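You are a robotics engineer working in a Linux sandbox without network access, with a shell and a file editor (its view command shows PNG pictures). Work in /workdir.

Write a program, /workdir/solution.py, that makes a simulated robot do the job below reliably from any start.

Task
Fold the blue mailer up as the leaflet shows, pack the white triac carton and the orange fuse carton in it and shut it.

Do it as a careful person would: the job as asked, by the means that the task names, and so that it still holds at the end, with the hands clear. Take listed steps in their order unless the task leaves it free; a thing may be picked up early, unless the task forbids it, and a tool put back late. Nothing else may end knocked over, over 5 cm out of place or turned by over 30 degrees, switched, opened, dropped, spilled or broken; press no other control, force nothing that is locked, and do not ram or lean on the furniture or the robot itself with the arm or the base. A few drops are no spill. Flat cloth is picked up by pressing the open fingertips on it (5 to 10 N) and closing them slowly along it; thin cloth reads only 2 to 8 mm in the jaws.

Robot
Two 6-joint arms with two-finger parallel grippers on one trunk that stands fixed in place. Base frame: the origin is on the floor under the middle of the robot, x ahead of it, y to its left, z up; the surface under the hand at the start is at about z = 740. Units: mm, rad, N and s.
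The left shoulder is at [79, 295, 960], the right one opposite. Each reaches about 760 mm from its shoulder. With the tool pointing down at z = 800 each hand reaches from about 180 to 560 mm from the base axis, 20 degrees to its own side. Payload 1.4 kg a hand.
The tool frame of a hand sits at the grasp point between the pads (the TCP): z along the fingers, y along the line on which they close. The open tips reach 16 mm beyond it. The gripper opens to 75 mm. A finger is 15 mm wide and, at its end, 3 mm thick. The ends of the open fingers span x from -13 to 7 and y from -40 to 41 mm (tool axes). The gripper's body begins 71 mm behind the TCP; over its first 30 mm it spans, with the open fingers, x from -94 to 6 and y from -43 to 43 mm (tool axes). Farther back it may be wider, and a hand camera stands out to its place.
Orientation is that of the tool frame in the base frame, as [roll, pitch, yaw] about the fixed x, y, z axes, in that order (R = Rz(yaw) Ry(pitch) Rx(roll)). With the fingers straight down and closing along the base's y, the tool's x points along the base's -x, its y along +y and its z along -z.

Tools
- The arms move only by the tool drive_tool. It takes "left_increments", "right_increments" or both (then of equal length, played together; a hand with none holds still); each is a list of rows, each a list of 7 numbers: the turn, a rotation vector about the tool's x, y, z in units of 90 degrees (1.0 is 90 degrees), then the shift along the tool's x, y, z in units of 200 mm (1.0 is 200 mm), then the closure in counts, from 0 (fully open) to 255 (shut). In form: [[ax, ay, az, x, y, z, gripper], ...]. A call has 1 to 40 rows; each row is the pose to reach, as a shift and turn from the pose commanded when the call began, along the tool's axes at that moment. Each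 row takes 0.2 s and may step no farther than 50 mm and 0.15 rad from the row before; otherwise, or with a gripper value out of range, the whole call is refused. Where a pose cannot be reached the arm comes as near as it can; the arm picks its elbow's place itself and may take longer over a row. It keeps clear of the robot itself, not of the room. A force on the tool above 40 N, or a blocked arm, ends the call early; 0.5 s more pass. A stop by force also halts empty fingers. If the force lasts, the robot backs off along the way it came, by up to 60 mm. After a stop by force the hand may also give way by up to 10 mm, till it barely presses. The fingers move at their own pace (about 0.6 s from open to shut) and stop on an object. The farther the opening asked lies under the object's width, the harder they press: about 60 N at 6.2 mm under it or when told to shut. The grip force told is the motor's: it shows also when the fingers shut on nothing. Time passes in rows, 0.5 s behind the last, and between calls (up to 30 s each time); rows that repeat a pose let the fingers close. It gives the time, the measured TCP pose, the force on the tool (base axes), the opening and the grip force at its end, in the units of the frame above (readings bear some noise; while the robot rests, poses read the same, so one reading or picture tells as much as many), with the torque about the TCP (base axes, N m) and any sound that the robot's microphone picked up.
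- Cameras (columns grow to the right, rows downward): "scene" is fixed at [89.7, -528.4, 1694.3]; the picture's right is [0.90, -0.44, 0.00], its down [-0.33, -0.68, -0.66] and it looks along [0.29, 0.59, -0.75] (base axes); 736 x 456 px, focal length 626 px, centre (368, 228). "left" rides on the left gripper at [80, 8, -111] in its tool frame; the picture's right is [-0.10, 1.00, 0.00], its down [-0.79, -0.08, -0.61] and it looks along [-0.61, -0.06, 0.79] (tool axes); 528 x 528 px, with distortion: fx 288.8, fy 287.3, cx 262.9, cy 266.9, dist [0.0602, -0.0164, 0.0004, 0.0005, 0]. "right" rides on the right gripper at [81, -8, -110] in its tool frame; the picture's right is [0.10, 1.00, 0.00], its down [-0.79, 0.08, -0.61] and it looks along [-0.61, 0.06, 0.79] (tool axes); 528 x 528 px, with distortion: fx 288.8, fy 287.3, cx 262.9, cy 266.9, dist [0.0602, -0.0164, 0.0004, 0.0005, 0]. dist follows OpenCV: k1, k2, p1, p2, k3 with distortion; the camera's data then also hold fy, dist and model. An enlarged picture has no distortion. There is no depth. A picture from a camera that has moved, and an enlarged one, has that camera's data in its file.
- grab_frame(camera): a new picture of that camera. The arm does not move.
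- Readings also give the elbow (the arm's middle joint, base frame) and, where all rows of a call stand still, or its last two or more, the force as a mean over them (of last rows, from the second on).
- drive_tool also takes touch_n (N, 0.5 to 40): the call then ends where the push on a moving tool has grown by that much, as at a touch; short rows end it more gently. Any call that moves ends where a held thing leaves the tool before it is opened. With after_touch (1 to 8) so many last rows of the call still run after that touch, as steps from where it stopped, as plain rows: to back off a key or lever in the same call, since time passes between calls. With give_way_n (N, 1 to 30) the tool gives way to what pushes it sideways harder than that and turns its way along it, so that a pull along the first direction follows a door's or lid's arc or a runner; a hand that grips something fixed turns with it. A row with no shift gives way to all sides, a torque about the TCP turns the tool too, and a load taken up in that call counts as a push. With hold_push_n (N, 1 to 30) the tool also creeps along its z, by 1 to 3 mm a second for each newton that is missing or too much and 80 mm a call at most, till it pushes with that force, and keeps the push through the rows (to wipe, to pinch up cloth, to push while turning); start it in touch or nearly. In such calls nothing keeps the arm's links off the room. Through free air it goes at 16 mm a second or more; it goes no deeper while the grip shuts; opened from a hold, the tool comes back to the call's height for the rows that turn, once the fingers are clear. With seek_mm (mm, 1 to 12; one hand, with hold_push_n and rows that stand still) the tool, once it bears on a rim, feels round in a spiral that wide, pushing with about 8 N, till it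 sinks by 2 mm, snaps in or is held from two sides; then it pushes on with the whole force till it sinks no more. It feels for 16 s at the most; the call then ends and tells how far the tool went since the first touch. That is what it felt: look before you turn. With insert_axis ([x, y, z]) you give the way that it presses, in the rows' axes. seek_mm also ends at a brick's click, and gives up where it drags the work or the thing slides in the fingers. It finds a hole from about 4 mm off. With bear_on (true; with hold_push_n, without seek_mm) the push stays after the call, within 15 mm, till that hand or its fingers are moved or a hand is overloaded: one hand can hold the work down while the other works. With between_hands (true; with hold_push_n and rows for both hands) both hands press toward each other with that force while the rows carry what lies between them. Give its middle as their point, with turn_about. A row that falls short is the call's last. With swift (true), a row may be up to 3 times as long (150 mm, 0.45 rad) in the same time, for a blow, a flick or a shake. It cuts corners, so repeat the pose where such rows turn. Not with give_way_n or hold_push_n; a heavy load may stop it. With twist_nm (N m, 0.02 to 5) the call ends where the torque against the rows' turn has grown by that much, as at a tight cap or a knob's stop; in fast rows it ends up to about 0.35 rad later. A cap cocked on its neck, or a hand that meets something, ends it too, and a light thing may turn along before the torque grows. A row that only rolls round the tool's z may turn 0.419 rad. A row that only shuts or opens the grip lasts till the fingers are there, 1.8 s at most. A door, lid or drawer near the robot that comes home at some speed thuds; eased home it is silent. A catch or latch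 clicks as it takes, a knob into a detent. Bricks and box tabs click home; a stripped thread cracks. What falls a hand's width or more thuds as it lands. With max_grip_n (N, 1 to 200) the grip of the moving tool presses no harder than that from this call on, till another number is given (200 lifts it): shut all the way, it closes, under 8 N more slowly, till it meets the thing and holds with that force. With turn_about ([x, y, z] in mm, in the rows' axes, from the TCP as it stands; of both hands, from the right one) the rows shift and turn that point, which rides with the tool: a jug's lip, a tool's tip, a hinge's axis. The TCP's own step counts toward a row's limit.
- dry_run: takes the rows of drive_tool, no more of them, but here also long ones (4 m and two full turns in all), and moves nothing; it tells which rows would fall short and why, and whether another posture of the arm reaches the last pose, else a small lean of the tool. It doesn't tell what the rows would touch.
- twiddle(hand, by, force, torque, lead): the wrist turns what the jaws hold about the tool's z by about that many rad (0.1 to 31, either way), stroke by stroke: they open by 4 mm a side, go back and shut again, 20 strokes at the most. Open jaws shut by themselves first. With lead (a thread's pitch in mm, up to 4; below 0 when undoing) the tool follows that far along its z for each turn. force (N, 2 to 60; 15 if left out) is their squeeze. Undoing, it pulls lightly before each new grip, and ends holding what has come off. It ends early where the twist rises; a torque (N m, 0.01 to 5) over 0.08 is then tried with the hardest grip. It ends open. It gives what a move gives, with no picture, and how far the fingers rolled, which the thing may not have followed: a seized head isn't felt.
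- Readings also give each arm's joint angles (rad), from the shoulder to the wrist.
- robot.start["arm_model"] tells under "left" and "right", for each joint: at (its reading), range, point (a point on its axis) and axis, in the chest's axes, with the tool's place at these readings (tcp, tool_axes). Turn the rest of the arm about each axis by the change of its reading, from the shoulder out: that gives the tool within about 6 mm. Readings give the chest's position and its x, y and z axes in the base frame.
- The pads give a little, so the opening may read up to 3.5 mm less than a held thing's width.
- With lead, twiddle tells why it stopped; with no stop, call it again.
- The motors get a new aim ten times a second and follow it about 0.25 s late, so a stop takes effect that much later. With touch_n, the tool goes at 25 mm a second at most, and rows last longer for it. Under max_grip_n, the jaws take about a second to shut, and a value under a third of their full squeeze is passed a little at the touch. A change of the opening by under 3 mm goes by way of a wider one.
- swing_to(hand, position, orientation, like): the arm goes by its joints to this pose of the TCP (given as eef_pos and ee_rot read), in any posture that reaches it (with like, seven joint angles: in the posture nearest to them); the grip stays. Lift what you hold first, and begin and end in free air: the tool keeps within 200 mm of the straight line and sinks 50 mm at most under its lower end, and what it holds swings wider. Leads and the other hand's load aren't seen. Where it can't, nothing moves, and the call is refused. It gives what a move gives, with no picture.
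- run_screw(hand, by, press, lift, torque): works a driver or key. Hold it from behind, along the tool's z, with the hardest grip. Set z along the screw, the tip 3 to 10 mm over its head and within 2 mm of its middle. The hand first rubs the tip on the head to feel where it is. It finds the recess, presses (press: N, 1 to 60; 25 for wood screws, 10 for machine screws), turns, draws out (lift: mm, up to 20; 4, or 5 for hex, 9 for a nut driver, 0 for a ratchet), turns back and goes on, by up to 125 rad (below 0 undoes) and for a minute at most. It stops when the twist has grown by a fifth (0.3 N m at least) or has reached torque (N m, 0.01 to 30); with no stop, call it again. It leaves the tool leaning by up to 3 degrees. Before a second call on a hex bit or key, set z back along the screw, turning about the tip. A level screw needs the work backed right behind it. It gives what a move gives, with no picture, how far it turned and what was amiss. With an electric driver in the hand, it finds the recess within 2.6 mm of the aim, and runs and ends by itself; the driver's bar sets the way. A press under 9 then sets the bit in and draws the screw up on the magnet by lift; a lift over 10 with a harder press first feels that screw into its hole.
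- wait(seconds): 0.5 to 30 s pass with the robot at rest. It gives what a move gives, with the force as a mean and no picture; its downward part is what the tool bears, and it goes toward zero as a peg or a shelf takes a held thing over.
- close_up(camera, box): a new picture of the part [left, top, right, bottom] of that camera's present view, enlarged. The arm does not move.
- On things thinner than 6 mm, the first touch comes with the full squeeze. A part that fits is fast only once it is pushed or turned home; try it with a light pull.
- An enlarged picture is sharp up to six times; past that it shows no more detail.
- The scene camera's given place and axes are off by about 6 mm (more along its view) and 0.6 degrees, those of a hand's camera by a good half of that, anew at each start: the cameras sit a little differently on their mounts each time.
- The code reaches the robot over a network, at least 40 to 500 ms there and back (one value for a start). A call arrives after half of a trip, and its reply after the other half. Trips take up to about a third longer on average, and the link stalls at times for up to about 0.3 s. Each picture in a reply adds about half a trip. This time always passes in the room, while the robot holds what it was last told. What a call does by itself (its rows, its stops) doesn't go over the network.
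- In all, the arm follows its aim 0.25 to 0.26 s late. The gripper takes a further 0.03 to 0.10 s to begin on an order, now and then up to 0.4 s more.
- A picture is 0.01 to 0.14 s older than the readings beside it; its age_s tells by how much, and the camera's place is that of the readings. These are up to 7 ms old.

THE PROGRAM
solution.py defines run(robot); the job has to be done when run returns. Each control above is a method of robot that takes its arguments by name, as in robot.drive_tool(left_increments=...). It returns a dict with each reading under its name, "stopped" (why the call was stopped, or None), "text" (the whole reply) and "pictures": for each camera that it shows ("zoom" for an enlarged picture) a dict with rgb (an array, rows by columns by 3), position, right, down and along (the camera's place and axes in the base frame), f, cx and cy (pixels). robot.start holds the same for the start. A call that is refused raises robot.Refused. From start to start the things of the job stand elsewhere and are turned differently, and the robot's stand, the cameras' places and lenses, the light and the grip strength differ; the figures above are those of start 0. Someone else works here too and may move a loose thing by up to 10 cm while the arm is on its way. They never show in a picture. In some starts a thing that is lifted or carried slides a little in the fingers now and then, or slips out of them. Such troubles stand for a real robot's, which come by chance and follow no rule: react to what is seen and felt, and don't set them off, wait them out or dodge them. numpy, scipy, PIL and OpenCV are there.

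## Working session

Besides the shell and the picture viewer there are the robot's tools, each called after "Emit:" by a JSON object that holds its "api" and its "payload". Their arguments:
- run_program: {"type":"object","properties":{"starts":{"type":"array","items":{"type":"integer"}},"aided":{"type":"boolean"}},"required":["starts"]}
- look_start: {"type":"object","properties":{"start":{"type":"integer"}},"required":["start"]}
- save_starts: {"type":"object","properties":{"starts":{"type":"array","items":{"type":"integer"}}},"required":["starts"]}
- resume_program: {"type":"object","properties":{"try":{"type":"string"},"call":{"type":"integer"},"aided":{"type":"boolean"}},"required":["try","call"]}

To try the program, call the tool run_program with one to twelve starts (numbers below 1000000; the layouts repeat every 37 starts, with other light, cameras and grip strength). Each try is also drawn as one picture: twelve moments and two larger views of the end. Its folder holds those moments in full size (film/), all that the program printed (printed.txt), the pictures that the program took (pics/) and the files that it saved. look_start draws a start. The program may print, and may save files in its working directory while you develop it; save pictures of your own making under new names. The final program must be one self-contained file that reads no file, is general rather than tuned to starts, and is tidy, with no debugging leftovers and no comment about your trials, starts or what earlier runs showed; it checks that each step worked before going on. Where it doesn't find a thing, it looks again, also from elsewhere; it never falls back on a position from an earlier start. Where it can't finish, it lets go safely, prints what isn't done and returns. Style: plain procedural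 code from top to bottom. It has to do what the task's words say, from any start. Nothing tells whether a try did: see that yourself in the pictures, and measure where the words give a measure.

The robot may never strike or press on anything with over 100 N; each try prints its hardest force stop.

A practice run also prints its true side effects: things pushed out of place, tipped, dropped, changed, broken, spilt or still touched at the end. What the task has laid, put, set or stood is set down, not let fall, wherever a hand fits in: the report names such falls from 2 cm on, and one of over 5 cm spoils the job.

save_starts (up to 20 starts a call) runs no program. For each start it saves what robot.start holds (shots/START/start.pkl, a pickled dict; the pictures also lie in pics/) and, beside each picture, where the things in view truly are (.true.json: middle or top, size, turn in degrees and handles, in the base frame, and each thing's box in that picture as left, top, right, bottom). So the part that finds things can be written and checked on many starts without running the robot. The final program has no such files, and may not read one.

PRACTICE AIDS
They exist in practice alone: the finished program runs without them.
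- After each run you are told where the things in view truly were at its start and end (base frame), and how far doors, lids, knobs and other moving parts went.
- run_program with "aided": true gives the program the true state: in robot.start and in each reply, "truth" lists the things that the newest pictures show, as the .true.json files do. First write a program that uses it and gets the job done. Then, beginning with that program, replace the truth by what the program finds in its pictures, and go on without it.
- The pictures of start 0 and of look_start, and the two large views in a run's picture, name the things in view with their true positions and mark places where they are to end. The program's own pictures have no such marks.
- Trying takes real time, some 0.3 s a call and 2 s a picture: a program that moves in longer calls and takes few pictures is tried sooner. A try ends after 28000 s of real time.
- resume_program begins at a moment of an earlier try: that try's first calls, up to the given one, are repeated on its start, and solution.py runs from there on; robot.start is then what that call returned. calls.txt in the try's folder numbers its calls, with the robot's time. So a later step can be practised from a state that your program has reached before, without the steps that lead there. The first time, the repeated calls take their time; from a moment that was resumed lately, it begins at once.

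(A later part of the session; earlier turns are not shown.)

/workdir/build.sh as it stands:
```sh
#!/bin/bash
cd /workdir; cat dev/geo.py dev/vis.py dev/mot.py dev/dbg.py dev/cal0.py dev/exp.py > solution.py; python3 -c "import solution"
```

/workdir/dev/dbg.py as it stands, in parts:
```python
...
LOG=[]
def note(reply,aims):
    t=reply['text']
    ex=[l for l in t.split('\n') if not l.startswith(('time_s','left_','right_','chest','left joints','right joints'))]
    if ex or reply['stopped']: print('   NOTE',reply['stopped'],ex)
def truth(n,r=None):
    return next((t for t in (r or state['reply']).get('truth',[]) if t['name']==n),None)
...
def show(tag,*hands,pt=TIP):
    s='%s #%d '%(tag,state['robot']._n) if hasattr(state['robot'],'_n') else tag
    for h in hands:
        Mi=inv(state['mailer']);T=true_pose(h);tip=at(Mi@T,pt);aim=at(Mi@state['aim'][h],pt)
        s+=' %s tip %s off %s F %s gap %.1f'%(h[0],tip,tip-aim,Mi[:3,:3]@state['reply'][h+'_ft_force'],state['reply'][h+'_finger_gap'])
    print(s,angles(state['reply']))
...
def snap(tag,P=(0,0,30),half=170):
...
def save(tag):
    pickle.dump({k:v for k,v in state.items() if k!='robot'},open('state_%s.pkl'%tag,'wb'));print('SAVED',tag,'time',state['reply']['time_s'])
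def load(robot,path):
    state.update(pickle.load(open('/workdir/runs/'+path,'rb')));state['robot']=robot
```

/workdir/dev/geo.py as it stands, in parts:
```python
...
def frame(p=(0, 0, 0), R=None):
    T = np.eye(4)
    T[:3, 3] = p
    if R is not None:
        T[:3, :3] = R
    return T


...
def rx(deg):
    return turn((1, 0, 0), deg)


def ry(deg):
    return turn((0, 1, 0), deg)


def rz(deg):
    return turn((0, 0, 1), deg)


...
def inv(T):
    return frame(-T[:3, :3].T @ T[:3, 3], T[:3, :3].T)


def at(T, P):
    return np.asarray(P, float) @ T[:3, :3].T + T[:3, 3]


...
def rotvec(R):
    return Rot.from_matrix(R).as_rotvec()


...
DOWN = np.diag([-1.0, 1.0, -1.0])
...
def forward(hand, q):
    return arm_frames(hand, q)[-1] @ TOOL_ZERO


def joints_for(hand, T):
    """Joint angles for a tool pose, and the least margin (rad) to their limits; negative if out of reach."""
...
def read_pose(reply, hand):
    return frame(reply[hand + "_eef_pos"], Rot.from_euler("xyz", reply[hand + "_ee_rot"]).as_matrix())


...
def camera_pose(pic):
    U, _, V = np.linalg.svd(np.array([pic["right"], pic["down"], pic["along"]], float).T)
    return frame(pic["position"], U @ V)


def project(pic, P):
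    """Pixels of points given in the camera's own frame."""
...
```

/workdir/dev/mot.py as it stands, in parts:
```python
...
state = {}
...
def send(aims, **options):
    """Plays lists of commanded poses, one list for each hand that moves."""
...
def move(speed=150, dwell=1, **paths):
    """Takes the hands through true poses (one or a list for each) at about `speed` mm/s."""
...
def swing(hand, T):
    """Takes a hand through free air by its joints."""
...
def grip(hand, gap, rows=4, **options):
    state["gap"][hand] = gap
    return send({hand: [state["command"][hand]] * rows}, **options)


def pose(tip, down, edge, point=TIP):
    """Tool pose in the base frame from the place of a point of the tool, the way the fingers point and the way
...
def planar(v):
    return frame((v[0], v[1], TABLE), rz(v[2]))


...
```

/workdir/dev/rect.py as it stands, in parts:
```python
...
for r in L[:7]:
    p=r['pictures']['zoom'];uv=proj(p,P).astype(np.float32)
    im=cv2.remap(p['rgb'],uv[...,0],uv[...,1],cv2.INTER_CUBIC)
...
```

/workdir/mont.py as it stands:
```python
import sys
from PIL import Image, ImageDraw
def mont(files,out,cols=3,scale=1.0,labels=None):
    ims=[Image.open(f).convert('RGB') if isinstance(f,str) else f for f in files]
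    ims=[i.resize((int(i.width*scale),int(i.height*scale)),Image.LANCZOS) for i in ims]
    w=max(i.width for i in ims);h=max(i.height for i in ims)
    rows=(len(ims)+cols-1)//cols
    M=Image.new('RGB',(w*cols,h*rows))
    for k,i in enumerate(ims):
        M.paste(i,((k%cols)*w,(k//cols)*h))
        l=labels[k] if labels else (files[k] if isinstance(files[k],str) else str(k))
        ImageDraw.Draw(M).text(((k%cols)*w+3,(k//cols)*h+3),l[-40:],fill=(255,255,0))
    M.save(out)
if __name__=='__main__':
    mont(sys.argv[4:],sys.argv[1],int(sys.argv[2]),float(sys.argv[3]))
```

Emit:
{"api": "resume_program", "payload": {"try": "012_start0", "call": 49, "aided": true}}

```text
start 0: the program ran to its end; ended at 109 s after 17 calls; force stops 0; side effects: order box is still touched; order box right inner is still touched; picture: runs/014_start0/film.png
truly, at the start (base frame, mm): blue mailer middle [379.0, 131.0, 741.0], turned -107.0 degrees; blue mailer inside top [383.0, 130.0, 743.0], turned -107.0 degrees; orange fuse carton middle [470.0, -114.0, 749.0], turned -42.0 degrees; blue mailer left front ear middle [331.0, 266.0, 741.0], turned to -0.0 degrees (shut 90.0, open 0.0); cartridge fuse middle [369.0, -580.0, 751.0], turned -90.0 degrees; blue mailer front wall middle [296.0, 157.0, 741.0], turned to 0.0 degrees (shut 90.0, open 0.0); cartridge fuse middle [413.0, -580.0, 751.0], turned -90.0 degrees; fuse rest middle [390.0, -580.0, 745.0], turned -90.0 degrees; scrap tray middle [335.0, -405.0, 751.0], turned -90.0 degrees; blue mailer left outer wall middle [415.0, 250.0, 741.0], turned to -0.0 degrees (shut 90.0, open 0.0); blue mailer left wall top middle [425.0, 282.0, 741.0], turned to 0.0 degrees (shut 90.0, open 0.0); ring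 choke middle [365.0, -650.0, 746.0], turned -90.0 degrees; blue mailer left inner wall middle [435.0, 314.0, 741.0], turned to 0.0 degrees (shut 90.0, open 0.0); blue mailer left back ear middle [495.0, 216.0, 741.0], turned to 0.0 degrees (shut 90.0, open 0.0); ring choke middle [425.0, -650.0, 746.0], turned -90.0 degrees; blue mailer back wall middle [462.0, 106.0, 741.0], turned to -0.0 degrees (shut 90.0, open 0.0)
truly, at the end (base frame, mm): blue mailer middle [379.0, 131.0, 741.0], turned -107.0 degrees; white triac carton middle [344.0, -134.0, 749.0], turned 2.0 degrees; blue mailer inside top [383.0, 130.0, 743.0], turned -107.0 degrees; orange fuse carton middle [470.0, -114.0, 749.0], turned -42.0 degrees; blue mailer right inner wall middle [323.0, -51.0, 742.0], turned to 0.7 degrees (shut 90.0, open 0.0); blue mailer right wall top middle [333.0, -19.0, 742.0], turned to 0.6 degrees (shut 90.0, open 0.0); blue mailer right outer wall middle [343.0, 13.0, 741.0], turned to 0.0 degrees (shut 90.0, open 0.0); blue mailer left outer wall middle [416.0, 250.0, 741.0], turned to 0.0 degrees (shut 90.0, open 0.0); blue mailer back wall middle [463.0, 106.0, 742.0], turned to 0.0 degrees (shut 90.0, open 0.0); blue mailer front wall middle [297.0, 157.0, 742.0], turned to 0.1 degrees (shut 90.0, open 0.0); blue mailer left back ear middle [495.0, 216.0, 742.0], turned to 0.0 degrees (shut 90.0, open 0.0); blue mailer right front ear middle [264.0, 47.0, 742.0], turned to -0.0 degrees (shut 90.0, open 0.0); blue mailer right back ear middle [427.0, -4.0, 742.0], turned to 0.0 degrees (shut 90.0, open 0.0); blue mailer left wall top middle [426.0, 282.0, 742.0], turned to -0.0 degrees (shut 90.0, open 0.0); blue mailer left front ear middle [331.0, 266.0, 742.0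], turned to 0.0 degrees (shut 90.0, open 0.0); blue mailer left inner wall middle [436.0, 314.0, 742.0], turned to -0.0 degrees (shut 90.0, open 0.0)
truly, parts that move: blue mailer left front ear turns from 90 (shut) to 0 (open) degrees: -0 at the start, -0 to -0 on the way, 0 at the end; blue mailer front wall turns from 90 (shut) to 0 (open) degrees: 0 at the start, 0 to 0.1 on the way, 0.1 at the end; blue mailer left outer wall turns from 90 (shut) to 0 (open) degrees: -0 at the start, -0 to -0 on the way, 0 at the end; blue mailer left wall top turns from 90 (shut) to 0 (open) degrees: 0 at the start, 0 to 0 on the way, -0 at the end; blue mailer left inner wall turns from 90 (shut) to 0 (open) degrees: 0 at the start, 0 to 0 on the way, -0 at the end; blue mailer left back ear turns from 90 (shut) to 0 (open) degrees: 0 at the start, 0 to 0 on the way, 0 at the end; blue mailer back wall turns from 90 (shut) to 0 (open) degrees: -0 at the start, -0 to -0 on the way, 0 at the end; blue mailer right outer wall turns from 90 (shut) to 0 (open) degrees: 0 at the start, 0 to 5.5 on the way, 0 at the end
down #3  r tip [218.7  -6.2   1. ] off [ 8.7 -4.2  2. ] F [ 5.  -1.8  2.1] gap 75.1 
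a5 #4  r tip [218.3  -6.    9.1] off [10.5 -4.  -2.4] F [ 2.6  1.6 -3.2] gap 75.1 Rinner=0.8 Rwall top=1.0 Router=2.6
a10 #5  r tip [217.3  -6.   19.7] off [10.8 -4.  -1.7] F [ 3.2  1.  -3.1] gap 75.1 Rinner=2.6 Rwall top=3.0 Router=5.5
a15 #6  r tip [204.4  -1.5  31. ] off [ 0.   0.5 -0.2] F [-2.8  2.4 -3. ] gap 75.1 Rwall top=0.7 Rinner=0.9
a20 #7  r tip [201.3  -1.2  40.1] off [-0.1  0.8 -0.7] F [ 1.8  0.  -3.2] gap 75.1 Rwall top=0.7 Rinner=0.9
a25 #8  r tip [198.4  -0.3  48.9] off [ 0.9  1.7 -1.2] F [ 0.8  1.  -2.8] gap 75.1 Rwall top=0.7 Rinner=0.9
  snap a25 Rwall top=0.7 Rinner=0.9 ([379.0, 131.0, 741.0], -107.0, 0)
off #10  r tip [218.9  -2.6  57.9] off [ 1.5 -0.6 -1.5] F [-4.9  3.  -1. ] gap 75.1 Rinner=0.9 Rwall top=0.7
  hsnap off Rinner=0.9 Rwall top=0.7
  hsnap off Rinner=0.9 Rwall top=0.7
  hsnap off Rinner=0.9 Rwall top=0.7
under #17  r tip [218.7  -4.6   1.4] off [13.7 -2.6 -1.6] F [ 5.6 -2.   2.1] gap 75.1 Rinner=0.7 Rwall top=0.6
  snap under Rinner=0.7 Rwall top=0.6 ([379.0, 131.0, 741.0], -107.0, 0)
SAVED under time 109.0
```

```bash
cd /workdir; cat dev/rect.py | head -40; cat > /tmp/r.py <<'E'
import sys; sys.path.insert(0,'/workdir')
exec(open('/workdir/dev/geo.py').read())
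import pickle
from PIL import Image
ims=[]
for s in range(20):
    st=pickle.load(open(f'/workdir/shots/{s}/start.pkl','rb'));p=st['pictures']['scene']
    X,Y=np.meshgrid(np.arange(900,50,-3.),np.arange(550,-500,-3.),indexing='ij')
    uv=project(p,at(inv(camera_pose(p)),np.stack([X,Y,X*0+740],-1))).astype(np.float32)
    im=cv2.remap(p['rgb'],uv[...,0],uv[...,1],cv2.INTER_LINEAR)
    im=np.clip(im*(200/np.percentile(im,95)),0,255).astype(np.uint8).copy()
    for x in (200,400,600): cv2.line(im,(0,(900-x)//3),(12,(900-x)//3),(255,0,0),1)
    for y in (300,0,-300): cv2.circle(im,((550-y)//3,(900-60)//3),3,(255,0,0),-1)
    cv2.putText(im,str(s),(5,15),0,.5,(255,0,0),2);ims.append(im)
Image.fromarray(np.vstack([np.hstack(ims[i*5:i*5+5]) for i in range(4)])).save('/tmp/m2.png')
E
python3 /tmp/r.py
```

```text
import pickle,numpy as np,cv2
from scipy.optimize import least_squares
L=pickle.load(open('runs/003_start0/log.pkl','rb'))
def proj(p,P):
    d=P-np.array(p['position']); x=d@p['right'];y=d@p['down'];z=d@p['along']
    return np.stack([p['f']*x/z+p['cx'],p['f']*y/z+p['cy']],-1)
a=np.radians(-107);R=np.array([[np.cos(a),-np.sin(a),0],[np.sin(a),np.cos(a),0],[0,0,1]])
S=4
xs=np.arange(-240,240,1/S);ys=np.arange(310,-140,-1/S)
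X,Y=np.meshgrid(xs,ys);P=np.stack([X,Y,0*X],-1)@R.T+[379,131,743]
out=np.zeros(X.shape+(3,),np.uint8)
for r in L[:7]:
    p=r['pictures']['zoom'];uv=proj(p,P).astype(np.float32)
    im=cv2.remap(p['rgb'],uv[...,0],uv[...,1],cv2.INTER_CUBIC)
    h,w=p['rgb'].shape[:2]
    m=(uv[...,0]>1)&(uv[...,0]<w-2)&(uv[...,1]>1)&(uv[...,1]<h-2)
    out[m]=im[m]
out=np.clip(out*1.5,0,255).astype(np.uint8)
for x in range(-240,240,20):
    for y in range(-140,310,20):
        cv2.circle(out,(int((x+240)*S),int((310-y)*S)),2,(255,0,0),-1)
cv2.imwrite('/tmp/rect.png',out[...,::-1])
print(L[0]['pictures']['zoom'].keys(), L[8]['pictures']['left'].keys())
```

View /tmp/m2.png

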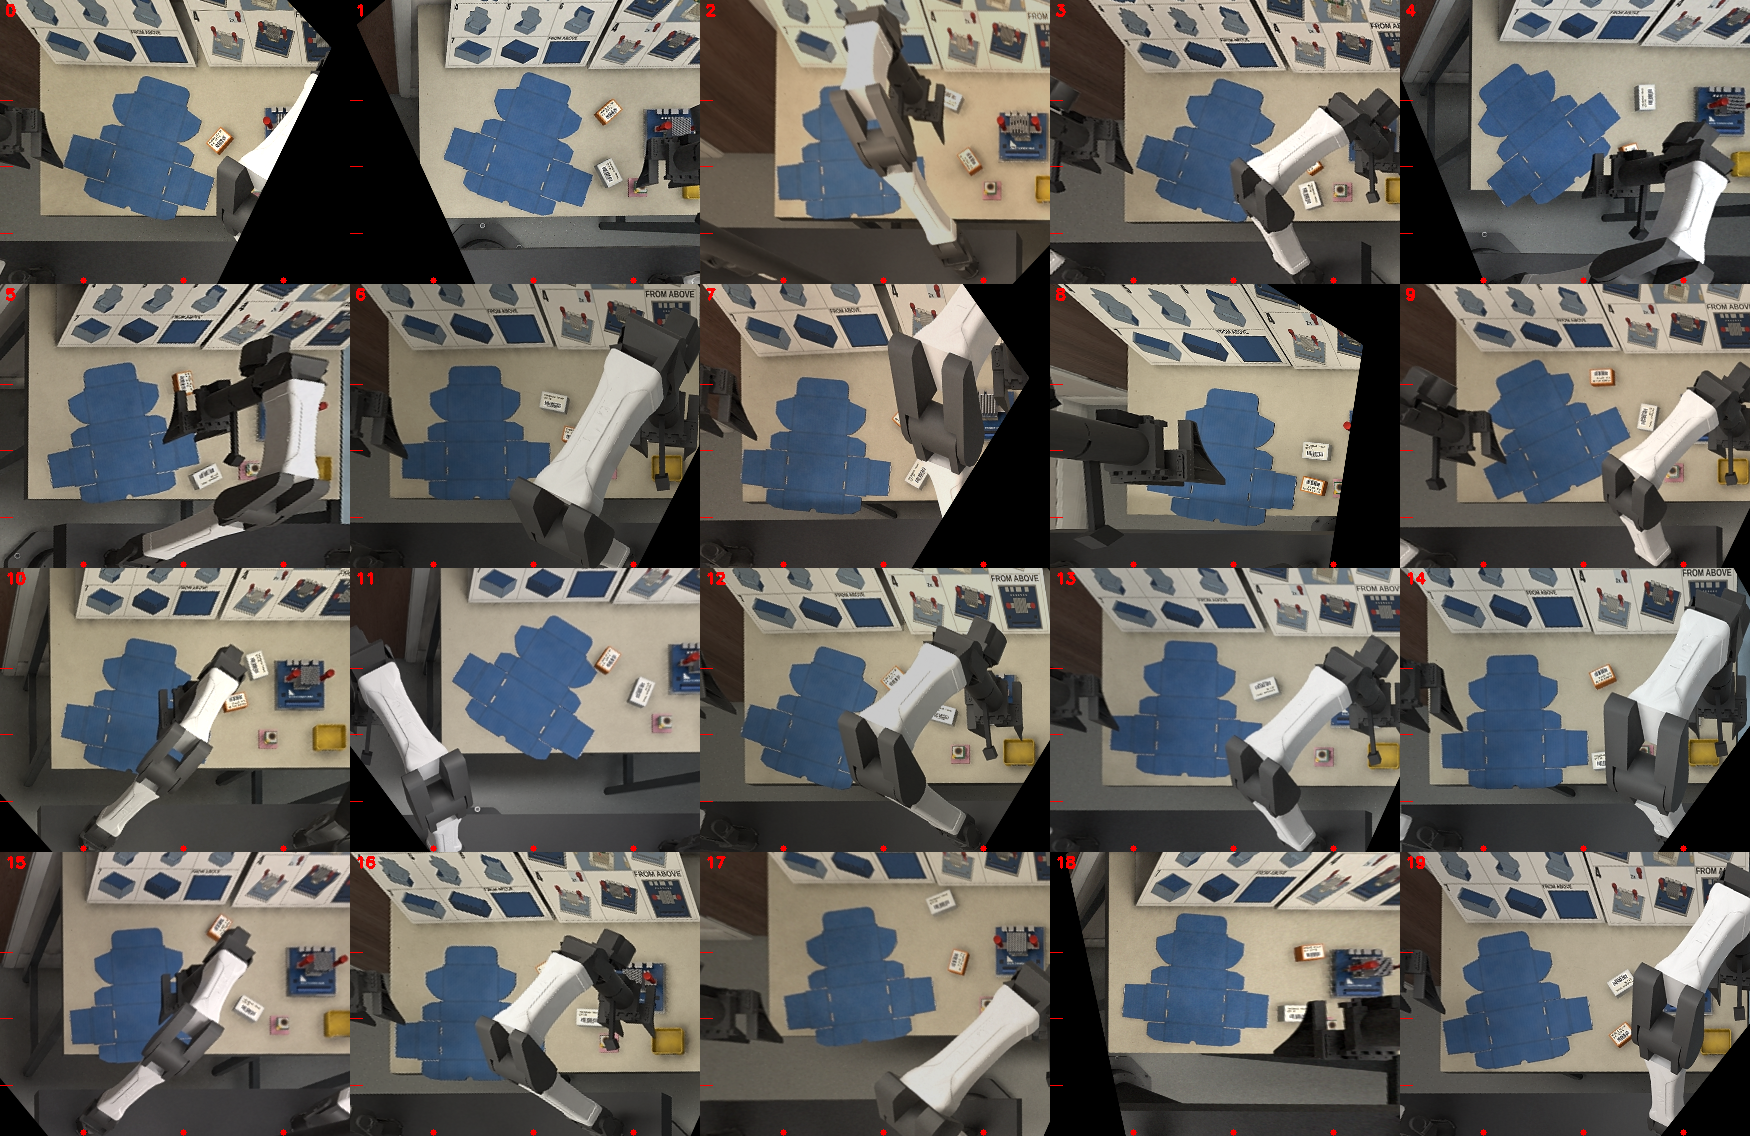

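```bash
cd /workdir; cat >> dev/dbg.py <<'E'
def resync():
    r=state['robot'].grab_frame(camera='scene');t=truth('blue mailer',r)
    state['mailer']=planar([*t['centre'][:2],t['yaw']]);print('  mailer',t['centre'],t['yaw'],t['tilt'])
def sd(a): return np.sin(np.radians(a))
def cd(a): return np.cos(np.radians(a))
E
cat > dev/exp.py <<'E'
def run(robot):
    load(robot,'012_start0/state_hold.pkl')
    d=(0.35,0.1,-1)
    move(speed=30,left=pose((-40,-30,-8),d,(-1,0,0)));show('drag','left')
    move(speed=30,left=pose((-40,-22,-2),d,(-1,0,0)));show('drag','left')
    move(speed=60,left=pose((-40,-22,30),d,(-1,0,0)))
    resync()
    d=(0.5,-0.2,-1)
    move(left=pose((-60,30,20),d,(-1,0,0)));move(speed=30,left=pose((-60,30,-8),d,(-1,0,0)));show('hold','left')
    grip('right',0)
    e=(1,0,0);x=55
    def D(al): return (-0.2,sd(al),-cd(al))
    move(right=[pose((x,-135,80),D(10),e),pose((x,-130,-12),D(10),e)]);show('below','right')
    snap('below',(0,-50,30),130)
    def arc(r,a): return (x,-56.5-r*cd(a),1.45+r*sd(a))
    move(speed=40,right=pose((x,-117,-8),D(25),e));show('a0','right')
    for top in (15,30,60,90,110,130):
        al=lambda a: 30+a*0.15
        move(speed=60,right=[pose(arc(48,a-4),D(al(a)),e) for a in range(10,top+1,5)]);show('a%d'%top,'right')
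        snap('a%d'%top,(0,-50,30),130)
        move(speed=60,right=[pose(arc(48,a-4),D(al(a)),e) for a in range(top,max(top-70,-1),-5)]);show('back','right')
        snap('b%d'%top,(0,-50,30),130)
    state['reply']=robot.wait(seconds=20);snap('later',(0,-50,30),130)
    save('front')
E
./build.sh
```

```text
(no output)
```

Emit:
{"api": "resume_program", "payload": {"try": "012_start0", "call": 49, "aided": true}}

```text
start 0: the program ran to its end; ended at 154 s after 36 calls; force stops 0; side effects: order box is still touched; picture: runs/015_start0/film.png
truly, at the start (base frame, mm): blue mailer middle [379.0, 131.0, 741.0], turned -107.0 degrees; blue mailer inside top [383.0, 130.0, 743.0], turned -107.0 degrees; orange fuse carton middle [470.0, -114.0, 749.0], turned -42.0 degrees; blue mailer left front ear middle [331.0, 266.0, 741.0], turned to -0.0 degrees (shut 90.0, open 0.0); cartridge fuse middle [369.0, -580.0, 751.0], turned -90.0 degrees; blue mailer front wall middle [296.0, 157.0, 741.0], turned to 0.0 degrees (shut 90.0, open 0.0); cartridge fuse middle [413.0, -580.0, 751.0], turned -90.0 degrees; fuse rest middle [390.0, -580.0, 745.0], turned -90.0 degrees; scrap tray middle [335.0, -405.0, 751.0], turned -90.0 degrees; blue mailer left outer wall middle [415.0, 250.0, 741.0], turned to -0.0 degrees (shut 90.0, open 0.0); blue mailer left wall top middle [425.0, 282.0, 741.0], turned to 0.0 degrees (shut 90.0, open 0.0); ring choke middle [365.0, -650.0, 746.0], turned -90.0 degrees; blue mailer left inner wall middle [435.0, 314.0, 741.0], turned to 0.0 degrees (shut 90.0, open 0.0); blue mailer left back ear middle [495.0, 216.0, 741.0], turned to 0.0 degrees (shut 90.0, open 0.0); ring choke middle [425.0, -650.0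, 746.0], turned -90.0 degrees; blue mailer back wall middle [462.0, 106.0, 741.0], turned to -0.0 degrees (shut 90.0, open 0.0)
truly, at the end (base frame, mm): blue mailer middle [393.0, 129.0, 741.0], turned -101.0 degrees; white triac carton middle [344.0, -134.0, 749.0], turned 2.0 degrees; blue mailer inside top [396.0, 129.0, 743.0], turned -101.0 degrees; orange fuse carton middle [470.0, -114.0, 749.0], turned -42.0 degrees; blue mailer front wall middle [307.0, 146.0, 742.0], turned to 0.5 degrees (shut 90.0, open 0.0); blue mailer left outer wall middle [416.0, 251.0, 742.0], turned to 0.5 degrees (shut 90.0, open 0.0); blue mailer left back ear middle [499.0, 226.0, 742.0], turned to 0.3 degrees (shut 90.0, open 0.0); blue mailer back wall middle [478.0, 113.0, 741.0], turned to 0.0 degrees (shut 90.0, open 0.0); blue mailer left wall top middle [423.0, 284.0, 742.0], turned to -0.0 degrees (shut 90.0, open 0.0); blue mailer right front ear middle [287.0, 33.0, 742.0], turned to -0.0 degrees (shut 90.0, open 0.0); blue mailer left inner wall middle [429.0, 317.0, 742.0], turned to -0.0 degrees (shut 90.0, open 0.0); blue mailer left front ear middle [330.0, 259.0, 742.0], turned to 0.0 degrees (shut 90.0, open 0.0); blue mailer left lid wing middle [582.0, 199.0, 742.0], turned to 0.1 degrees (shut 90.0, open 0.0); blue mailer lid middle [562.0, 97.0, 742.0], turned to -0.0 degrees (shut 90.0, open 0.0); blue mailer right outer wall middle [369.0, 8.0, 742.0], turned to 0.0 degrees (shut 90.0, open 0.0); blue mailer right wall top middle [362.0, -25.0, 742.0], turned to -0.0 degrees (shut 90.0, open 0.0)
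truly, parts that move: blue mailer left front ear turns from 90 (shut) to 0 (open) degrees: -0 at the start, -0 to -0 on the way, 0 at the end; blue mailer front wall turns from 90 (shut) to 0 (open) degrees: 0 at the start, 0 to 7.9 on the way, 0.5 at the end; blue mailer left outer wall turns from 90 (shut) to 0 (open) degrees: -0 at the start, -0 to 0.8 on the way, 0.5 at the end; blue mailer left wall top turns from 90 (shut) to 0 (open) degrees: 0 at the start, 0 to 0 on the way, -0 at the end; blue mailer left inner wall turns from 90 (shut) to 0 (open) degrees: 0 at the start, 0 to 0 on the way, -0 at the end; blue mailer left back ear turns from 90 (shut) to 0 (open) degrees: 0 at the start, 0 to 0.3 on the way, 0.3 at the end; blue mailer back wall turns from 90 (shut) to 0 (open) degrees: -0 at the start, -0 to 5.6 on the way, 0 at the end; blue mailer right outer wall turns from 90 (shut) to 0 (open) degrees: 0 at the start, 0 to 0 on the way, 0 at the end
7.0, 0)
   NOTE None ["right hand out of reach, approached as far as the arm can: row 5 (row 5: the arm would meet the robot's body; short by 3.0 mm and 0.0 rad)"]
back #18  r tip [  62.9 -113.     7.4] off [0. 0. 0.] F [6.8 0.6 0.7] gap 0.0 front=6.8 Louter=0.3 back=2.5
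  snap b30 front=6.8 Louter=0.3 back=2.5 ([376.0, 130.0, 744.0], -104.0, 3)
   NOTE None ["right hand out of reach, approached as far as the arm can: row 1 (row 1: the arm would meet the robot's body; short by 13.0 mm and 0.07 rad)"]
a60 #20  r tip [  63.1 -111.7    6.8] off [0. 0. 0.] F [5.  1.  0.4] gap 0.0 front=6.8 Louter=0.3 back=2.5
  snap a60 front=6.8 Louter=0.3 back=2.5 ([376.0, 130.0, 744.0], -104.0, 3)
   NOTE None ["right hand out of reach, approached as far as the arm can: row 11 (row 11: the arm would meet the robot's body; short by 7.0 mm and 0.017 rad)"]
back #22  r tip [  68.7 -100.2   20.4] off [0. 0. 0.] F [ 9.3 -0.4  1.8] gap 0.0 front=7.9 Louter=0.8 back=5.6
  snap b60 front=7.9 Louter=0.8 back=5.6 ([382.0, 127.0, 747.0], -101.0, 6)
   NOTE None ["right hand out of reach, approached as far as the arm can: row 1 (row 1: the arm would meet the robot's body; short by 12.0 mm and 0.052 rad)"]
a90 #24  r tip [  68.7 -100.6   19.8] off [0. 0. 0.] F [ 6.3 -0.2  2.2] gap 0.0 front=7.9 Louter=0.8 back=5.6
  snap a90 front=7.9 Louter=0.8 back=5.6 ([382.0, 127.0, 747.0], -101.0, 6)
back #26  r tip [ 27.5 -99.8  25.3] off [-27.5   1.5   6.6] F [5.7 1.5 1.7] gap 0.0 front=0.5 Louter=0.5 Lback ear=0.3
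  snap b90 front=0.5 Louter=0.5 Lback ear=0.3 ([393.0, 130.0, 741.0], -101.0, 0)
a110 #28  r tip [ 33.4 -39.1  52. ] off [-21.6   4.1   4.4] F [ 1.  -0.1  2.3] gap 0.0 front=0.5 Louter=0.5 Lback ear=0.3
  snap a110 front=0.5 Louter=0.5 Lback ear=0.3 ([393.0, 130.0, 741.0], -101.0, 0)
back #30  r tip [ 30.  -88.2  40. ] off [-25.    4.5   7.1] F [ 4.9  0.5 -0.1] gap 0.0 front=0.5 Louter=0.5 Lback ear=0.3
  snap b110 front=0.5 Louter=0.5 Lback ear=0.3 ([393.0, 130.0, 741.0], -101.0, 0)
a130 #32  r tip [ 31.6 -25.3  47.7] off [-23.4   3.    7.4] F [ 0.  -0.8  1.8] gap 0.0 front=0.5 Louter=0.5 Lback ear=0.3
  snap a130 front=0.5 Louter=0.5 Lback ear=0.3 ([393.0, 130.0, 741.0], -101.0, 0)
back #34  r tip [ 30.9 -75.3  49.9] off [-24.1   4.4   6.5] F [5.5 1.8 0.9] gap 0.0 front=0.5 Louter=0.5 Lback ear=0.3
  snap b130 front=0.5 Louter=0.5 Lback ear=0.3 ([393.0, 130.0, 741.0], -101.0, 0)
  snap later front=0.5 Louter=0.5 Lback ear=0.3 ([393.0, 129.0, 741.0], -101.0, 0)
SAVED front time 153.5
```

```bash
cd /workdir; head -22 runs/015_start0/printed.txt | cut -c1-200; python3 mont.py /tmp/m1.png 3 0.7 runs/015_start0/s0[1-4]*.png runs/015_start0/s07*.png runs/015_start0/s10*.png
```

```text
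drag #2  l tip [-37.8   0.4   4.7] off [ 2.2 30.4 12.7] F [-1.5  2.4  2.6] gap 0.0 
drag #3  l tip [-38.1 -13.    5.4] off [1.9 9.  7.4] F [ 0.4 -1.4  0.1] gap 0.0 
  mailer [373.0, 133.0, 741.0] -107.0 0
hold #7  l tip [-60.5  30.7   4.4] off [-0.5  0.7 12.4] F [ 0.3 -0.2  7.7] gap 0.0 
below #9  r tip [  56.1 -133.9  -12.3] off [ 1.1 -3.9 -0.3] F [-1.1 -0.9  1.3] gap 0.0 
  snap below  ([373.0, 133.0, 741.0], -107.0, 0)
   NOTE None ["right hand out of reach, approached as far as the arm can: row 4 (row 4: the arm would meet the robot's body; short by 3.0 mm and 0.052 rad)"]
a0 #11  r tip [  58.2 -124.5  -12.4] off [0. 0. 0.] F [4.  1.1 1.6] gap 0.0 
   NOTE None ["right hand out of reach, approached as far as the arm can: row 1 (row 1: the arm would meet the robot's body; short by 7.0 mm and 0.07 rad)"]
a15 #12  r tip [  57.5 -124.3  -13.3] off [0. 0. 0.] F [7.9 1.6 2.7] gap 0.0 
  snap a15  ([373.0, 133.0, 741.0], -107.0, 0)
   NOTE None ["right hand out of reach, approached as far as the arm can: row 1 (row 1: the arm would meet the robot's body; short by 16.0 mm and 0.087 rad)"]
back #14  r tip [  57.  -126.1  -12.5] off [0. 0. 0.] F [5.4 0.3 0.6] gap 0.0 
  snap b15  ([373.0, 133.0, 741.0], -107.0, 0)
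   NOTE None ["right hand out of reach, approached as far as the arm can: row 1 (row 1: the arm would meet the robot's body; short by 8.0 mm and 0.087 rad)"]
a30 #16  r tip [  57.3 -124.4  -13.1] off [0. 0. 0.] F [5.7 1.2 1.8] gap 0.0 
  snap a30  ([373.0, 133.0, 741.0], -107.0, 0)
   NOTE None ["right hand out of reach, approached as far as the arm can: row 5 (row 5: the arm would meet the robot's body; short by 3.0 mm and 0.0 rad)"]
back #18  r tip [  62.9 -113.     7.4] off [0. 0. 0.] F [6.8 0.6 0.7] gap 0.0 front=6.8 Louter=0.3 back=2.5
  snap b30 front=6.8 Louter=0.3 back=2.5 ([376.0, 130.0, 744.0], -104.0, 3)
   NOTE None ["right hand out of reach, approached as far as the arm can: row 1 (row 1: the arm would meet the robot's body; short by 13.0 mm and 0.07 rad)"]
a60 #20  r tip [  63.1 -111.7    6.8] off [0. 0. 0.] F [5.  1.  0.4] gap 0.0 front=6.8 Louter=0.3 back=2.5
```

View /tmp/m1.png

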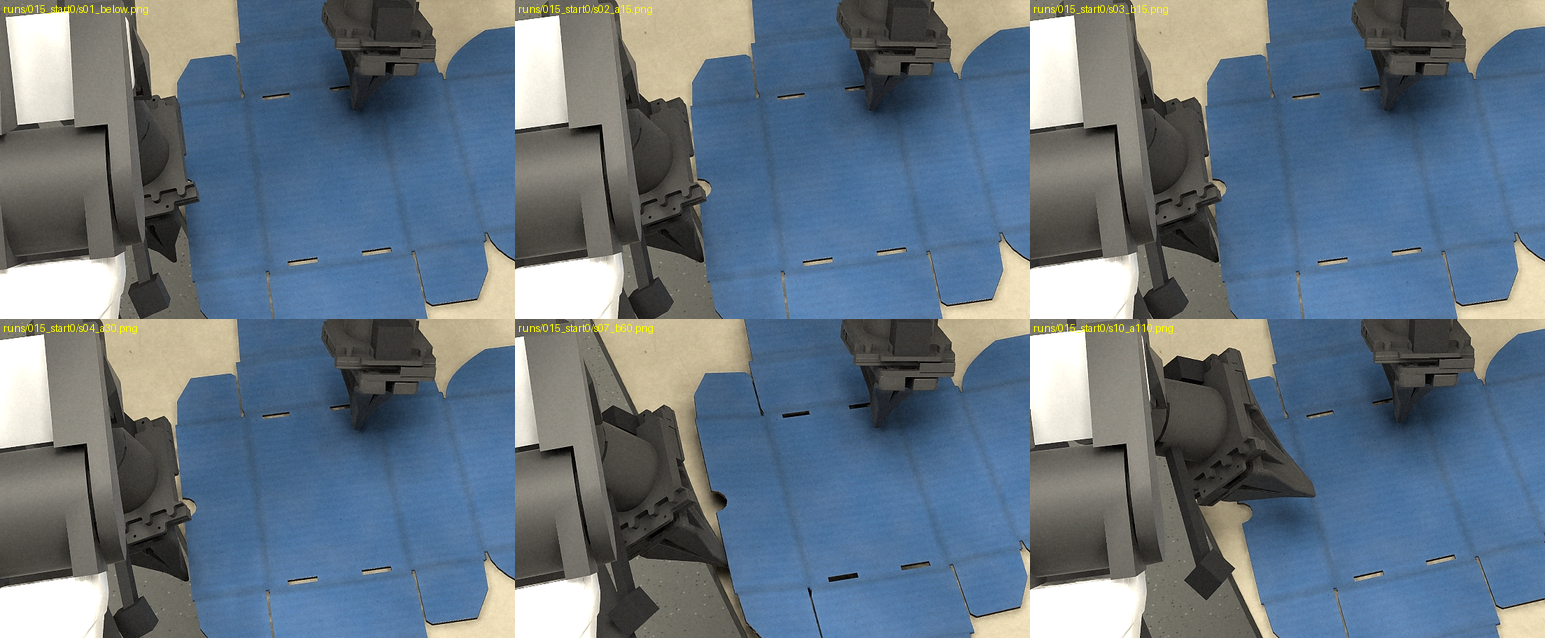

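```bash
cd /workdir; cat > dev/exp.py <<'E'
import re
def dry(h,poses):
    back=inv(state['command'][h])
    rows=[[*(rotvec((back @ T)[:3, :3]) / (np.pi / 2)).tolist(), *((back @ T)[:3, 3] / 200).tolist(),0] for T in poses]
    return state['robot'].dry_run(**{h+'_increments':rows})['text']
def run(robot):
    load(robot,'012_start0/state_cal.pkl')
    swing('right',frame((380,-100,900),DOWN))
    out=[]
    first=True
    for name,R in (('yaw0',np.eye(3)),('yaw90',rz(90)),('yaw90 t30',ry(-30)@rz(90)),('yaw90 t-20',ry(20)@rz(90)),('yaw90 side30',rx(30)@rz(90)),('yaw130',rz(130)),('yaw0 t-25',ry(25))):
        for z in (730,760,800,850):
            A=frame((380,0,z),R@DOWN);B=frame((80,0,z),R@DOWN)
            t=dry('right',[A,B])
            if first: print(t);first=False
            m=re.findall(r'row (\d+): ([^;]*); short by ([\d.]+) mm and ([\d.]+)',t)
            print(name,z,[(a,b[-12:],80+float(c),d) for a,b,c,d in m])
    swing('left',frame((380,150,800),rz(-90)@DOWN))
    for name,R in (('yaw90',rz(90)),('yaw0',rz(0)),('yaw90 t30',rx(30)@rz(90))):
        for dx in (0,40,80,120):
            A=frame((380+dx,-150,800),R@DOWN);B=frame((380+dx,150,800),R@DOWN)
            t=dry('right',[A,B])
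            m=re.findall(r'row (\d+): ([^;]*); short by ([\d.]+) mm and ([\d.]+)',t)
            print('arms',name,dx,[(a,b[-22:],float(c),d) for a,b,c,d in m])
E
./build.sh
```

```text
(no output)
```

Emit:
{"api": "resume_program", "payload": {"try": "012_start0", "call": 42}}

```text
start 0: the program ran to its end; ended at 76 s after 42 calls; force stops 0; side effects: none; picture: runs/016_start0/film.png
truly, at the start (base frame, mm): blue mailer middle [379.0, 131.0, 741.0], turned -107.0 degrees; blue mailer inside top [383.0, 130.0, 743.0], turned -107.0 degrees; orange fuse carton middle [470.0, -114.0, 749.0], turned -42.0 degrees; blue mailer left front ear middle [331.0, 266.0, 741.0], turned to -0.0 degrees (shut 90.0, open 0.0); cartridge fuse middle [369.0, -580.0, 751.0], turned -90.0 degrees; blue mailer front wall middle [296.0, 157.0, 741.0], turned to 0.0 degrees (shut 90.0, open 0.0); cartridge fuse middle [413.0, -580.0, 751.0], turned -90.0 degrees; fuse rest middle [390.0, -580.0, 745.0], turned -90.0 degrees; scrap tray middle [335.0, -405.0, 751.0], turned -90.0 degrees; blue mailer left outer wall middle [415.0, 250.0, 741.0], turned to -0.0 degrees (shut 90.0, open 0.0); blue mailer left wall top middle [425.0, 282.0, 741.0], turned to 0.0 degrees (shut 90.0, open 0.0); ring choke middle [365.0, -650.0, 746.0], turned -90.0 degrees; blue mailer left inner wall middle [435.0, 314.0, 741.0], turned to 0.0 degrees (shut 90.0, open 0.0); blue mailer left back ear middle [495.0, 216.0, 741.0], turned to 0.0 degrees (shut 90.0, open 0.0); ring choke middle [425.0, -650.0, 746.0], turned -90.0 degrees; blue mailer back wall middle [462.0, 106.0, 741.0], turned to -0.0 degrees (shut 90.0, open 0.0)
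truly, at the end (base frame, mm): blue mailer middle [379.0, 131.0, 741.0], turned -107.0 degrees; white triac carton middle [344.0, -134.0, 749.0], turned 2.0 degrees; blue mailer inside top [383.0, 130.0, 743.0], turned -107.0 degrees; orange fuse carton middle [470.0, -114.0, 749.0], turned -42.0 degrees; blue mailer front wall middle [296.0, 157.0, 741.0], turned to 0.0 degrees (shut 90.0, open 0.0); blue mailer back wall middle [462.0, 106.0, 741.0], turned to -0.0 degrees (shut 90.0, open 0.0); blue mailer left outer wall middle [415.0, 250.0, 741.0], turned to -0.0 degrees (shut 90.0, open 0.0); blue mailer left front ear middle [331.0, 266.0, 741.0], turned to -0.0 degrees (shut 90.0, open 0.0); blue mailer left back ear middle [495.0, 216.0, 741.0], turned to 0.0 degrees (shut 90.0, open 0.0); blue mailer left wall top middle [425.0, 282.0, 741.0], turned to 0.0 degrees (shut 90.0, open 0.0); blue mailer right outer wall middle [342.0, 13.0, 741.0], turned to -0.0 degrees (shut 90.0, open 0.0); blue mailer right front ear middle [263.0, 47.0, 741.0], turned to -0.0 degrees (shut 90.0, open 0.0); blue mailer right back ear middle [427.0, -4.0, 741.0], turned to 0.0 degrees (shut 90.0, open 0.0); blue mailer right inner wall middle [323.0, -51.0, 741.0], turned to 0.0 degrees (shut 90.0, open 0.0); blue mailer left inner wall middle [435.0, 314.0, 741.0], turned to 0.0 degrees (shut 90.0, open 0.0); blue mailer right wall top middle [333.0, -20.0, 741.0], turned to 0.0 degrees (shut 90.0, open 0.0)
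truly, parts that move: blue mailer left front ear turns from 90 (shut) to 0 (open) degrees: -0 at the start, -0 to -0 on the way, -0 at the end; blue mailer front wall turns from 90 (shut) to 0 (open) degrees: 0 at the start, 0 to 0 on the way, 0 at the end; blue mailer left outer wall turns from 90 (shut) to 0 (open) degrees: -0 at the start, -0 to -0 on the way, -0 at the end; blue mailer left wall top turns from 90 (shut) to 0 (open) degrees: 0 at the start, 0 to 0 on the way, 0 at the end; blue mailer left inner wall turns from 90 (shut) to 0 (open) degrees: 0 at the start, 0 to 0 on the way, 0 at the end; blue mailer left back ear turns from 90 (shut) to 0 (open) degrees: 0 at the start, 0 to 0 on the way, 0 at the end; blue mailer back wall turns from 90 (shut) to 0 (open) degrees: -0 at the start, -0 to -0 on the way, -0 at the end; blue mailer right outer wall turns from 90 (shut) to 0 (open) degrees: -0 at the start, -0 to -0 on the way, -0 at the end
right hand would fall short: row 2 (row 2: the arm would meet the robot's body; short by 187.0 mm and 0.0 rad; no clear posture reaches the last pose from here)
yaw0 730 [('2', "robot's body", 267.0, '0.0')]
yaw0 760 [('2', "robot's body", 171.0, '0.0')]
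yaw0 800 [('2', "robot's body", 171.0, '0.0')]
yaw0 850 [('2', "robot's body", 171.0, '0.0')]
yaw90 730 [('2', "robot's body", 228.0, '0.0')]
yaw90 760 [('2', "robot's body", 228.0, '0.0')]
yaw90 800 [('2', "robot's body", 227.0, '0.0')]
yaw90 850 [('2', "robot's body", 209.0, '0.0')]
yaw90 t30 730 [('2', "robot's body", 267.0, '0.0')]
yaw90 t30 760 [('2', "robot's body", 250.0, '0.0')]
yaw90 t30 800 [('2', "robot's body", 251.0, '0.0')]
yaw90 t30 850 [('2', "robot's body", 232.0, '0.0')]
yaw90 t-20 730 [('2', "robot's body", 208.0, '0.0')]
yaw90 t-20 760 [('2', "robot's body", 206.0, '0.0')]
yaw90 t-20 800 [('1', 'he shoulder)', 85.0, '0.052')]
yaw90 t-20 850 [('1', 'he shoulder)', 105.0, '0.332')]
yaw90 side30 730 [('2', "robot's body", 228.0, '0.0')]
yaw90 side30 760 [('2', "robot's body", 228.0, '0.0')]
yaw90 side30 800 [('2', "robot's body", 227.0, '0.0')]
yaw90 side30 850 [('2', "robot's body", 209.0, '0.0')]
yaw130 730 [('2', "robot's body", 273.0, '0.0')]
yaw130 760 [('2', "robot's body", 274.0, '0.0')]
yaw130 800 [('2', "robot's body", 272.0, '0.0')]
yaw130 850 [('2', "robot's body", 213.0, '0.0')]
yaw0 t-25 730 [('1', 'he shoulder)', 104.0, '0.052')]
yaw0 t-25 760 [('1', 'he shoulder)', 108.0, '0.07')]
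yaw0 t-25 800 [('1', 'he shoulder)', 117.0, '0.105')]
yaw0 t-25 850 [('1', 'he shoulder)', 126.0, '0.175')]
arms yaw90 0 [('2', 'uld meet the other arm', 242.0, '0.0')]
arms yaw90 40 [('2', 'uld meet the other arm', 220.0, '0.0')]
arms yaw90 80 [('2', 'uld meet the other arm', 199.0, '0.0')]
arms yaw90 120 [('2', '(1 is at the shoulder)', 200.0, '0.0')]
arms yaw0 0 [('2', 'uld meet the other arm', 170.0, '0.0')]
arms yaw0 40 [('2', 'uld meet the other arm', 148.0, '0.0')]
arms yaw0 80 [('2', '(1 is at the shoulder)', 157.0, '0.0')]
arms yaw0 120 [('2', '(1 is at the shoulder)', 226.0, '0.0')]
arms yaw90 t30 0 [('2', 'uld meet the other arm', 153.0, '0.0')]
arms yaw90 t30 40 [('2', 'uld meet the other arm', 134.0, '0.0')]
arms yaw90 t30 80 [('2', 'uld meet the other arm', 142.0, '0.0')]
arms yaw90 t30 120 [('2', 'uld meet the other arm', 85.0, '0.0')]
```

```bash
cd /workdir; python3 - <<'E'
s=open('dev/dbg.py').read()
s=s.replace("def note(reply,aims):\n","""def note(reply,aims):
    for h in aims: LOG.append((h,reply['time_s'],joints_for(h,state['command'][h])[0],joints_for(h,read_pose(reply,h))[0],reply[h+'_ft_force'],reply[h+'_moment'],reply[h+'_joint angles']))
    pickle.dump(LOG,open('log.pkl','wb'))
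""")
open('dev/dbg.py','w').write(s)
E
cat > dev/exp.py <<'E'
def run(robot):
    load(robot,'012_start0/state_hold.pkl')
    d=(0.35,0.1,-1)
    for p in ((-40,10,-18),(-20,10,-18),(-60,10,-18),(-40,30,-18),(-40,-10,-18),(-40,-30,-18),(-40,-50,-18),(-40,-70,-18),(-40,-40,-18),(-40,-10,-18),(-40,20,-18),(-10,0,-18),(20,0,-18)):
        move(speed=30,left=pose(p,d,(-1,0,0)));show('drag','left')
        t=truth('blue mailer',robot.grab_frame(camera='scene'));print('   blank',at(inv(state['mailer']),t['centre']),t['yaw'])
    rng=np.random.default_rng(0)
    T=frame((400,-200,830),rz(60)@DOWN);swing('right',T)
    q=joints_for('right',T)[0]
    for k in range(60):
        dq=np.radians(rng.normal(0,1,6)*rng.choice([0.15,0.5,2]))
        q=q+dq
        send({'right':[forward('right',q)]*(1+k%2)})
        if k%10==9: send({'right':[forward('right',q)]*10})
E
./build.sh
```

```text
(no output)
```

Emit:
{"api": "resume_program", "payload": {"try": "012_start0", "call": 49, "aided": true}}

```text
start 0: the program ran to its end; ended at 178 s after 93 calls; force stops 0; side effects: order box is still touched; picture: runs/017_start0/film.png
truly, at the start (base frame, mm): blue mailer middle [379.0, 131.0, 741.0], turned -107.0 degrees; blue mailer inside top [383.0, 130.0, 743.0], turned -107.0 degrees; orange fuse carton middle [470.0, -114.0, 749.0], turned -42.0 degrees; blue mailer left front ear middle [331.0, 266.0, 741.0], turned to -0.0 degrees (shut 90.0, open 0.0); cartridge fuse middle [369.0, -580.0, 751.0], turned -90.0 degrees; blue mailer front wall middle [296.0, 157.0, 741.0], turned to 0.0 degrees (shut 90.0, open 0.0); cartridge fuse middle [413.0, -580.0, 751.0], turned -90.0 degrees; fuse rest middle [390.0, -580.0, 745.0], turned -90.0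 degrees; scrap tray middle [335.0, -405.0, 751.0], turned -90.0 degrees; blue mailer left outer wall middle [415.0, 250.0, 741.0], turned to -0.0 degrees (shut 90.0, open 0.0); blue mailer left wall top middle [425.0, 282.0, 741.0], turned to 0.0 degrees (shut 90.0, open 0.0); ring choke middle [365.0, -650.0, 746.0], turned -90.0 degrees; blue mailer left inner wall middle [435.0, 314.0, 741.0], turned to 0.0 degrees (shut 90.0, open 0.0); blue mailer left back ear middle [495.0, 216.0, 741.0], turned to 0.0 degrees (shut 90.0, open 0.0); ring choke middle [425.0, -650.0, 746.0], turned -90.0 degrees; blue mailer back wall middle [462.0, 106.0, 741.0], turned to -0.0 degrees (shut 90.0, open 0.0)
truly, at the end (base frame, mm): blue mailer middle [371.0, 115.0, 741.0], turned -106.0 degrees; white triac carton middle [344.0, -134.0, 749.0], turned 1.0 degrees; blue mailer inside top [375.0, 114.0, 743.0], turned -106.0 degrees; orange fuse carton middle [470.0, -114.0, 749.0], turned -42.0 degrees; blue mailer back wall middle [455.0, 91.0, 742.0], turned to 0.0 degrees (shut 90.0, open 0.0); blue mailer left outer wall middle [406.0, 235.0, 742.0], turned to 0.4 degrees (shut 90.0, open 0.0); blue mailer front wall middle [288.0, 140.0, 742.0], turned to 0.1 degrees (shut 90.0, open 0.0); blue mailer left back ear middle [486.0, 202.0, 742.0], turned to 0.0 degrees (shut 90.0, open 0.0); blue mailer left front ear middle [321.0, 250.0, 742.0], turned to 0.0 degrees (shut 90.0, open 0.0); scorched processor middle [331.0, -221.0, 757.0], turned -94.0 degrees; blue mailer left wall top middle [415.0, 267.0, 742.0], turned to -0.1 degrees (shut 90.0, open 0.0); chip stand middle [333.0, -221.0, 747.0], turned -89.0 degrees; red thumb nut middle [503.0, -270.0, 790.0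], turned -90.0 degrees; blue mailer right outer wall middle [337.0, -4.0, 741.0], turned to 0.0 degrees (shut 90.0, open 0.0); blue mailer left inner wall middle [425.0, 299.0, 742.0], turned to -0.0 degrees (shut 90.0, open 0.0); blue mailer right back ear middle [422.0, -19.0, 742.0], turned to 0.2 degrees (shut 90.0, open 0.0)
truly, parts that move: blue mailer left front ear turns from 90 (shut) to 0 (open) degrees: -0 at the start, -0 to -0 on the way, 0 at the end; blue mailer front wall turns from 90 (shut) to 0 (open) degrees: 0 at the start, 0 to 0.1 on the way, 0.1 at the end; blue mailer left outer wall turns from 90 (shut) to 0 (open) degrees: -0 at the start, -0 to 0.4 on the way, 0.4 at the end; blue mailer left wall top turns from 90 (shut) to 0 (open) degrees: 0 at the start, -0.1 to 0 on the way, -0.1 at the end; blue mailer left inner wall turns from 90 (shut) to 0 (open) degrees: 0 at the start, 0 to 0 on the way, -0 at the end; blue mailer left back ear turns from 90 (shut) to 0 (open) degrees: 0 at the start, 0 to 0 on the way, 0 at the end; blue mailer back wall turns from 90 (shut) to 0 (open) degrees: -0 at the start, -0 to -0 on the way, 0 at the end; blue mailer right outer wall turns from 90 (shut) to 0 (open) degrees: 0 at the start, 0 to 0.1 on the way, 0 at the end
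drag #2  l tip [-39.    7.5   3.1] off [ 1.  -2.5 21.1] F [-0.4 -5.9 18.4] gap 0.0 
   blank [0.3 4.2 1. ] -107.0
drag #4  l tip [-36.4   8.2   2.9] off [-16.4  -1.8  20.9] F [-5.1 -7.5 21. ] gap 0.0 
   blank [0.3 4.2 1. ] -107.0
drag #6  l tip [-41.1   7.8   3.3] off [18.9 -2.2 21.3] F [ 2.7 -7.4 17.8] gap 0.0 
   blank [0.3 4.2 1. ] -107.0
drag #8  l tip [-38.6   9.    3. ] off [  1.4 -21.   21. ] F [-0.4 -9.2 18.8] gap 0.0 
   blank [0.3 4.2 1. ] -107.0
drag #10  l tip [-37.8   7.2   3.7] off [ 2.2 17.2 21.7] F [-1.7  0.5 12.9] gap 0.0 
   blank [0.3 4.2 1. ] -107.0
drag #12  l tip [-37.8   6.1   4. ] off [ 2.2 36.1 22. ] F [-0.7  3.1  9. ] gap 0.0 
   blank [0.3 4.2 1. ] -107.0
drag #14  l tip [-37.6   0.3   4. ] off [ 2.4 50.3 22. ] F [-1.2  5.4  4. ] gap 0.0 
   blank [0.2 1.1 1. ] -107.0
drag #16  l tip [-37.4 -16.7   3.9] off [ 2.6 53.3 21.9] F [-1.7  4.4  5.5] gap 0.0 Rback ear=0.2
   blank [ -0.1 -11.6   1. ] -106.0
drag #18  l tip [-38.8 -14.1   3.5] off [ 1.2 25.9 21.5] F [ 0.8 -6.  16.5] gap 0.0 Rback ear=0.2
   blank [ -0.1 -11.6   1. ] -106.0
drag #20  l tip [-38.5 -12.8   3.1] off [ 1.5 -2.8 21.1] F [-1.5 -9.2 20.3] gap 0.0 Rback ear=0.2
   blank [ -0.1 -11.6   1. ] -106.0
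drag #22  l tip [-39.3 -11.    2.8] off [  0.7 -31.   20.8] F [ -0.1 -10.4  20.8] gap 0.0 Rback ear=0.2
   blank [ -0.1 -11.6   1. ] -106.0
drag #24  l tip [-35.9 -11.6   2.8] off [-25.9 -11.6  20.8] F [-5.9 -1.5 17.9] gap 0.0 Rback ear=0.2
   blank [ -0.1 -11.6   1. ] -106.0
drag #26  l tip [-14.8   1.5   2.6] off [-34.8   1.5  20.6] F [-7.7 -6.3 20.2] gap 0.0 Louter=0.4 Rback ear=0.2
   blank [13.5 -1.2  1. ] -106.0
```

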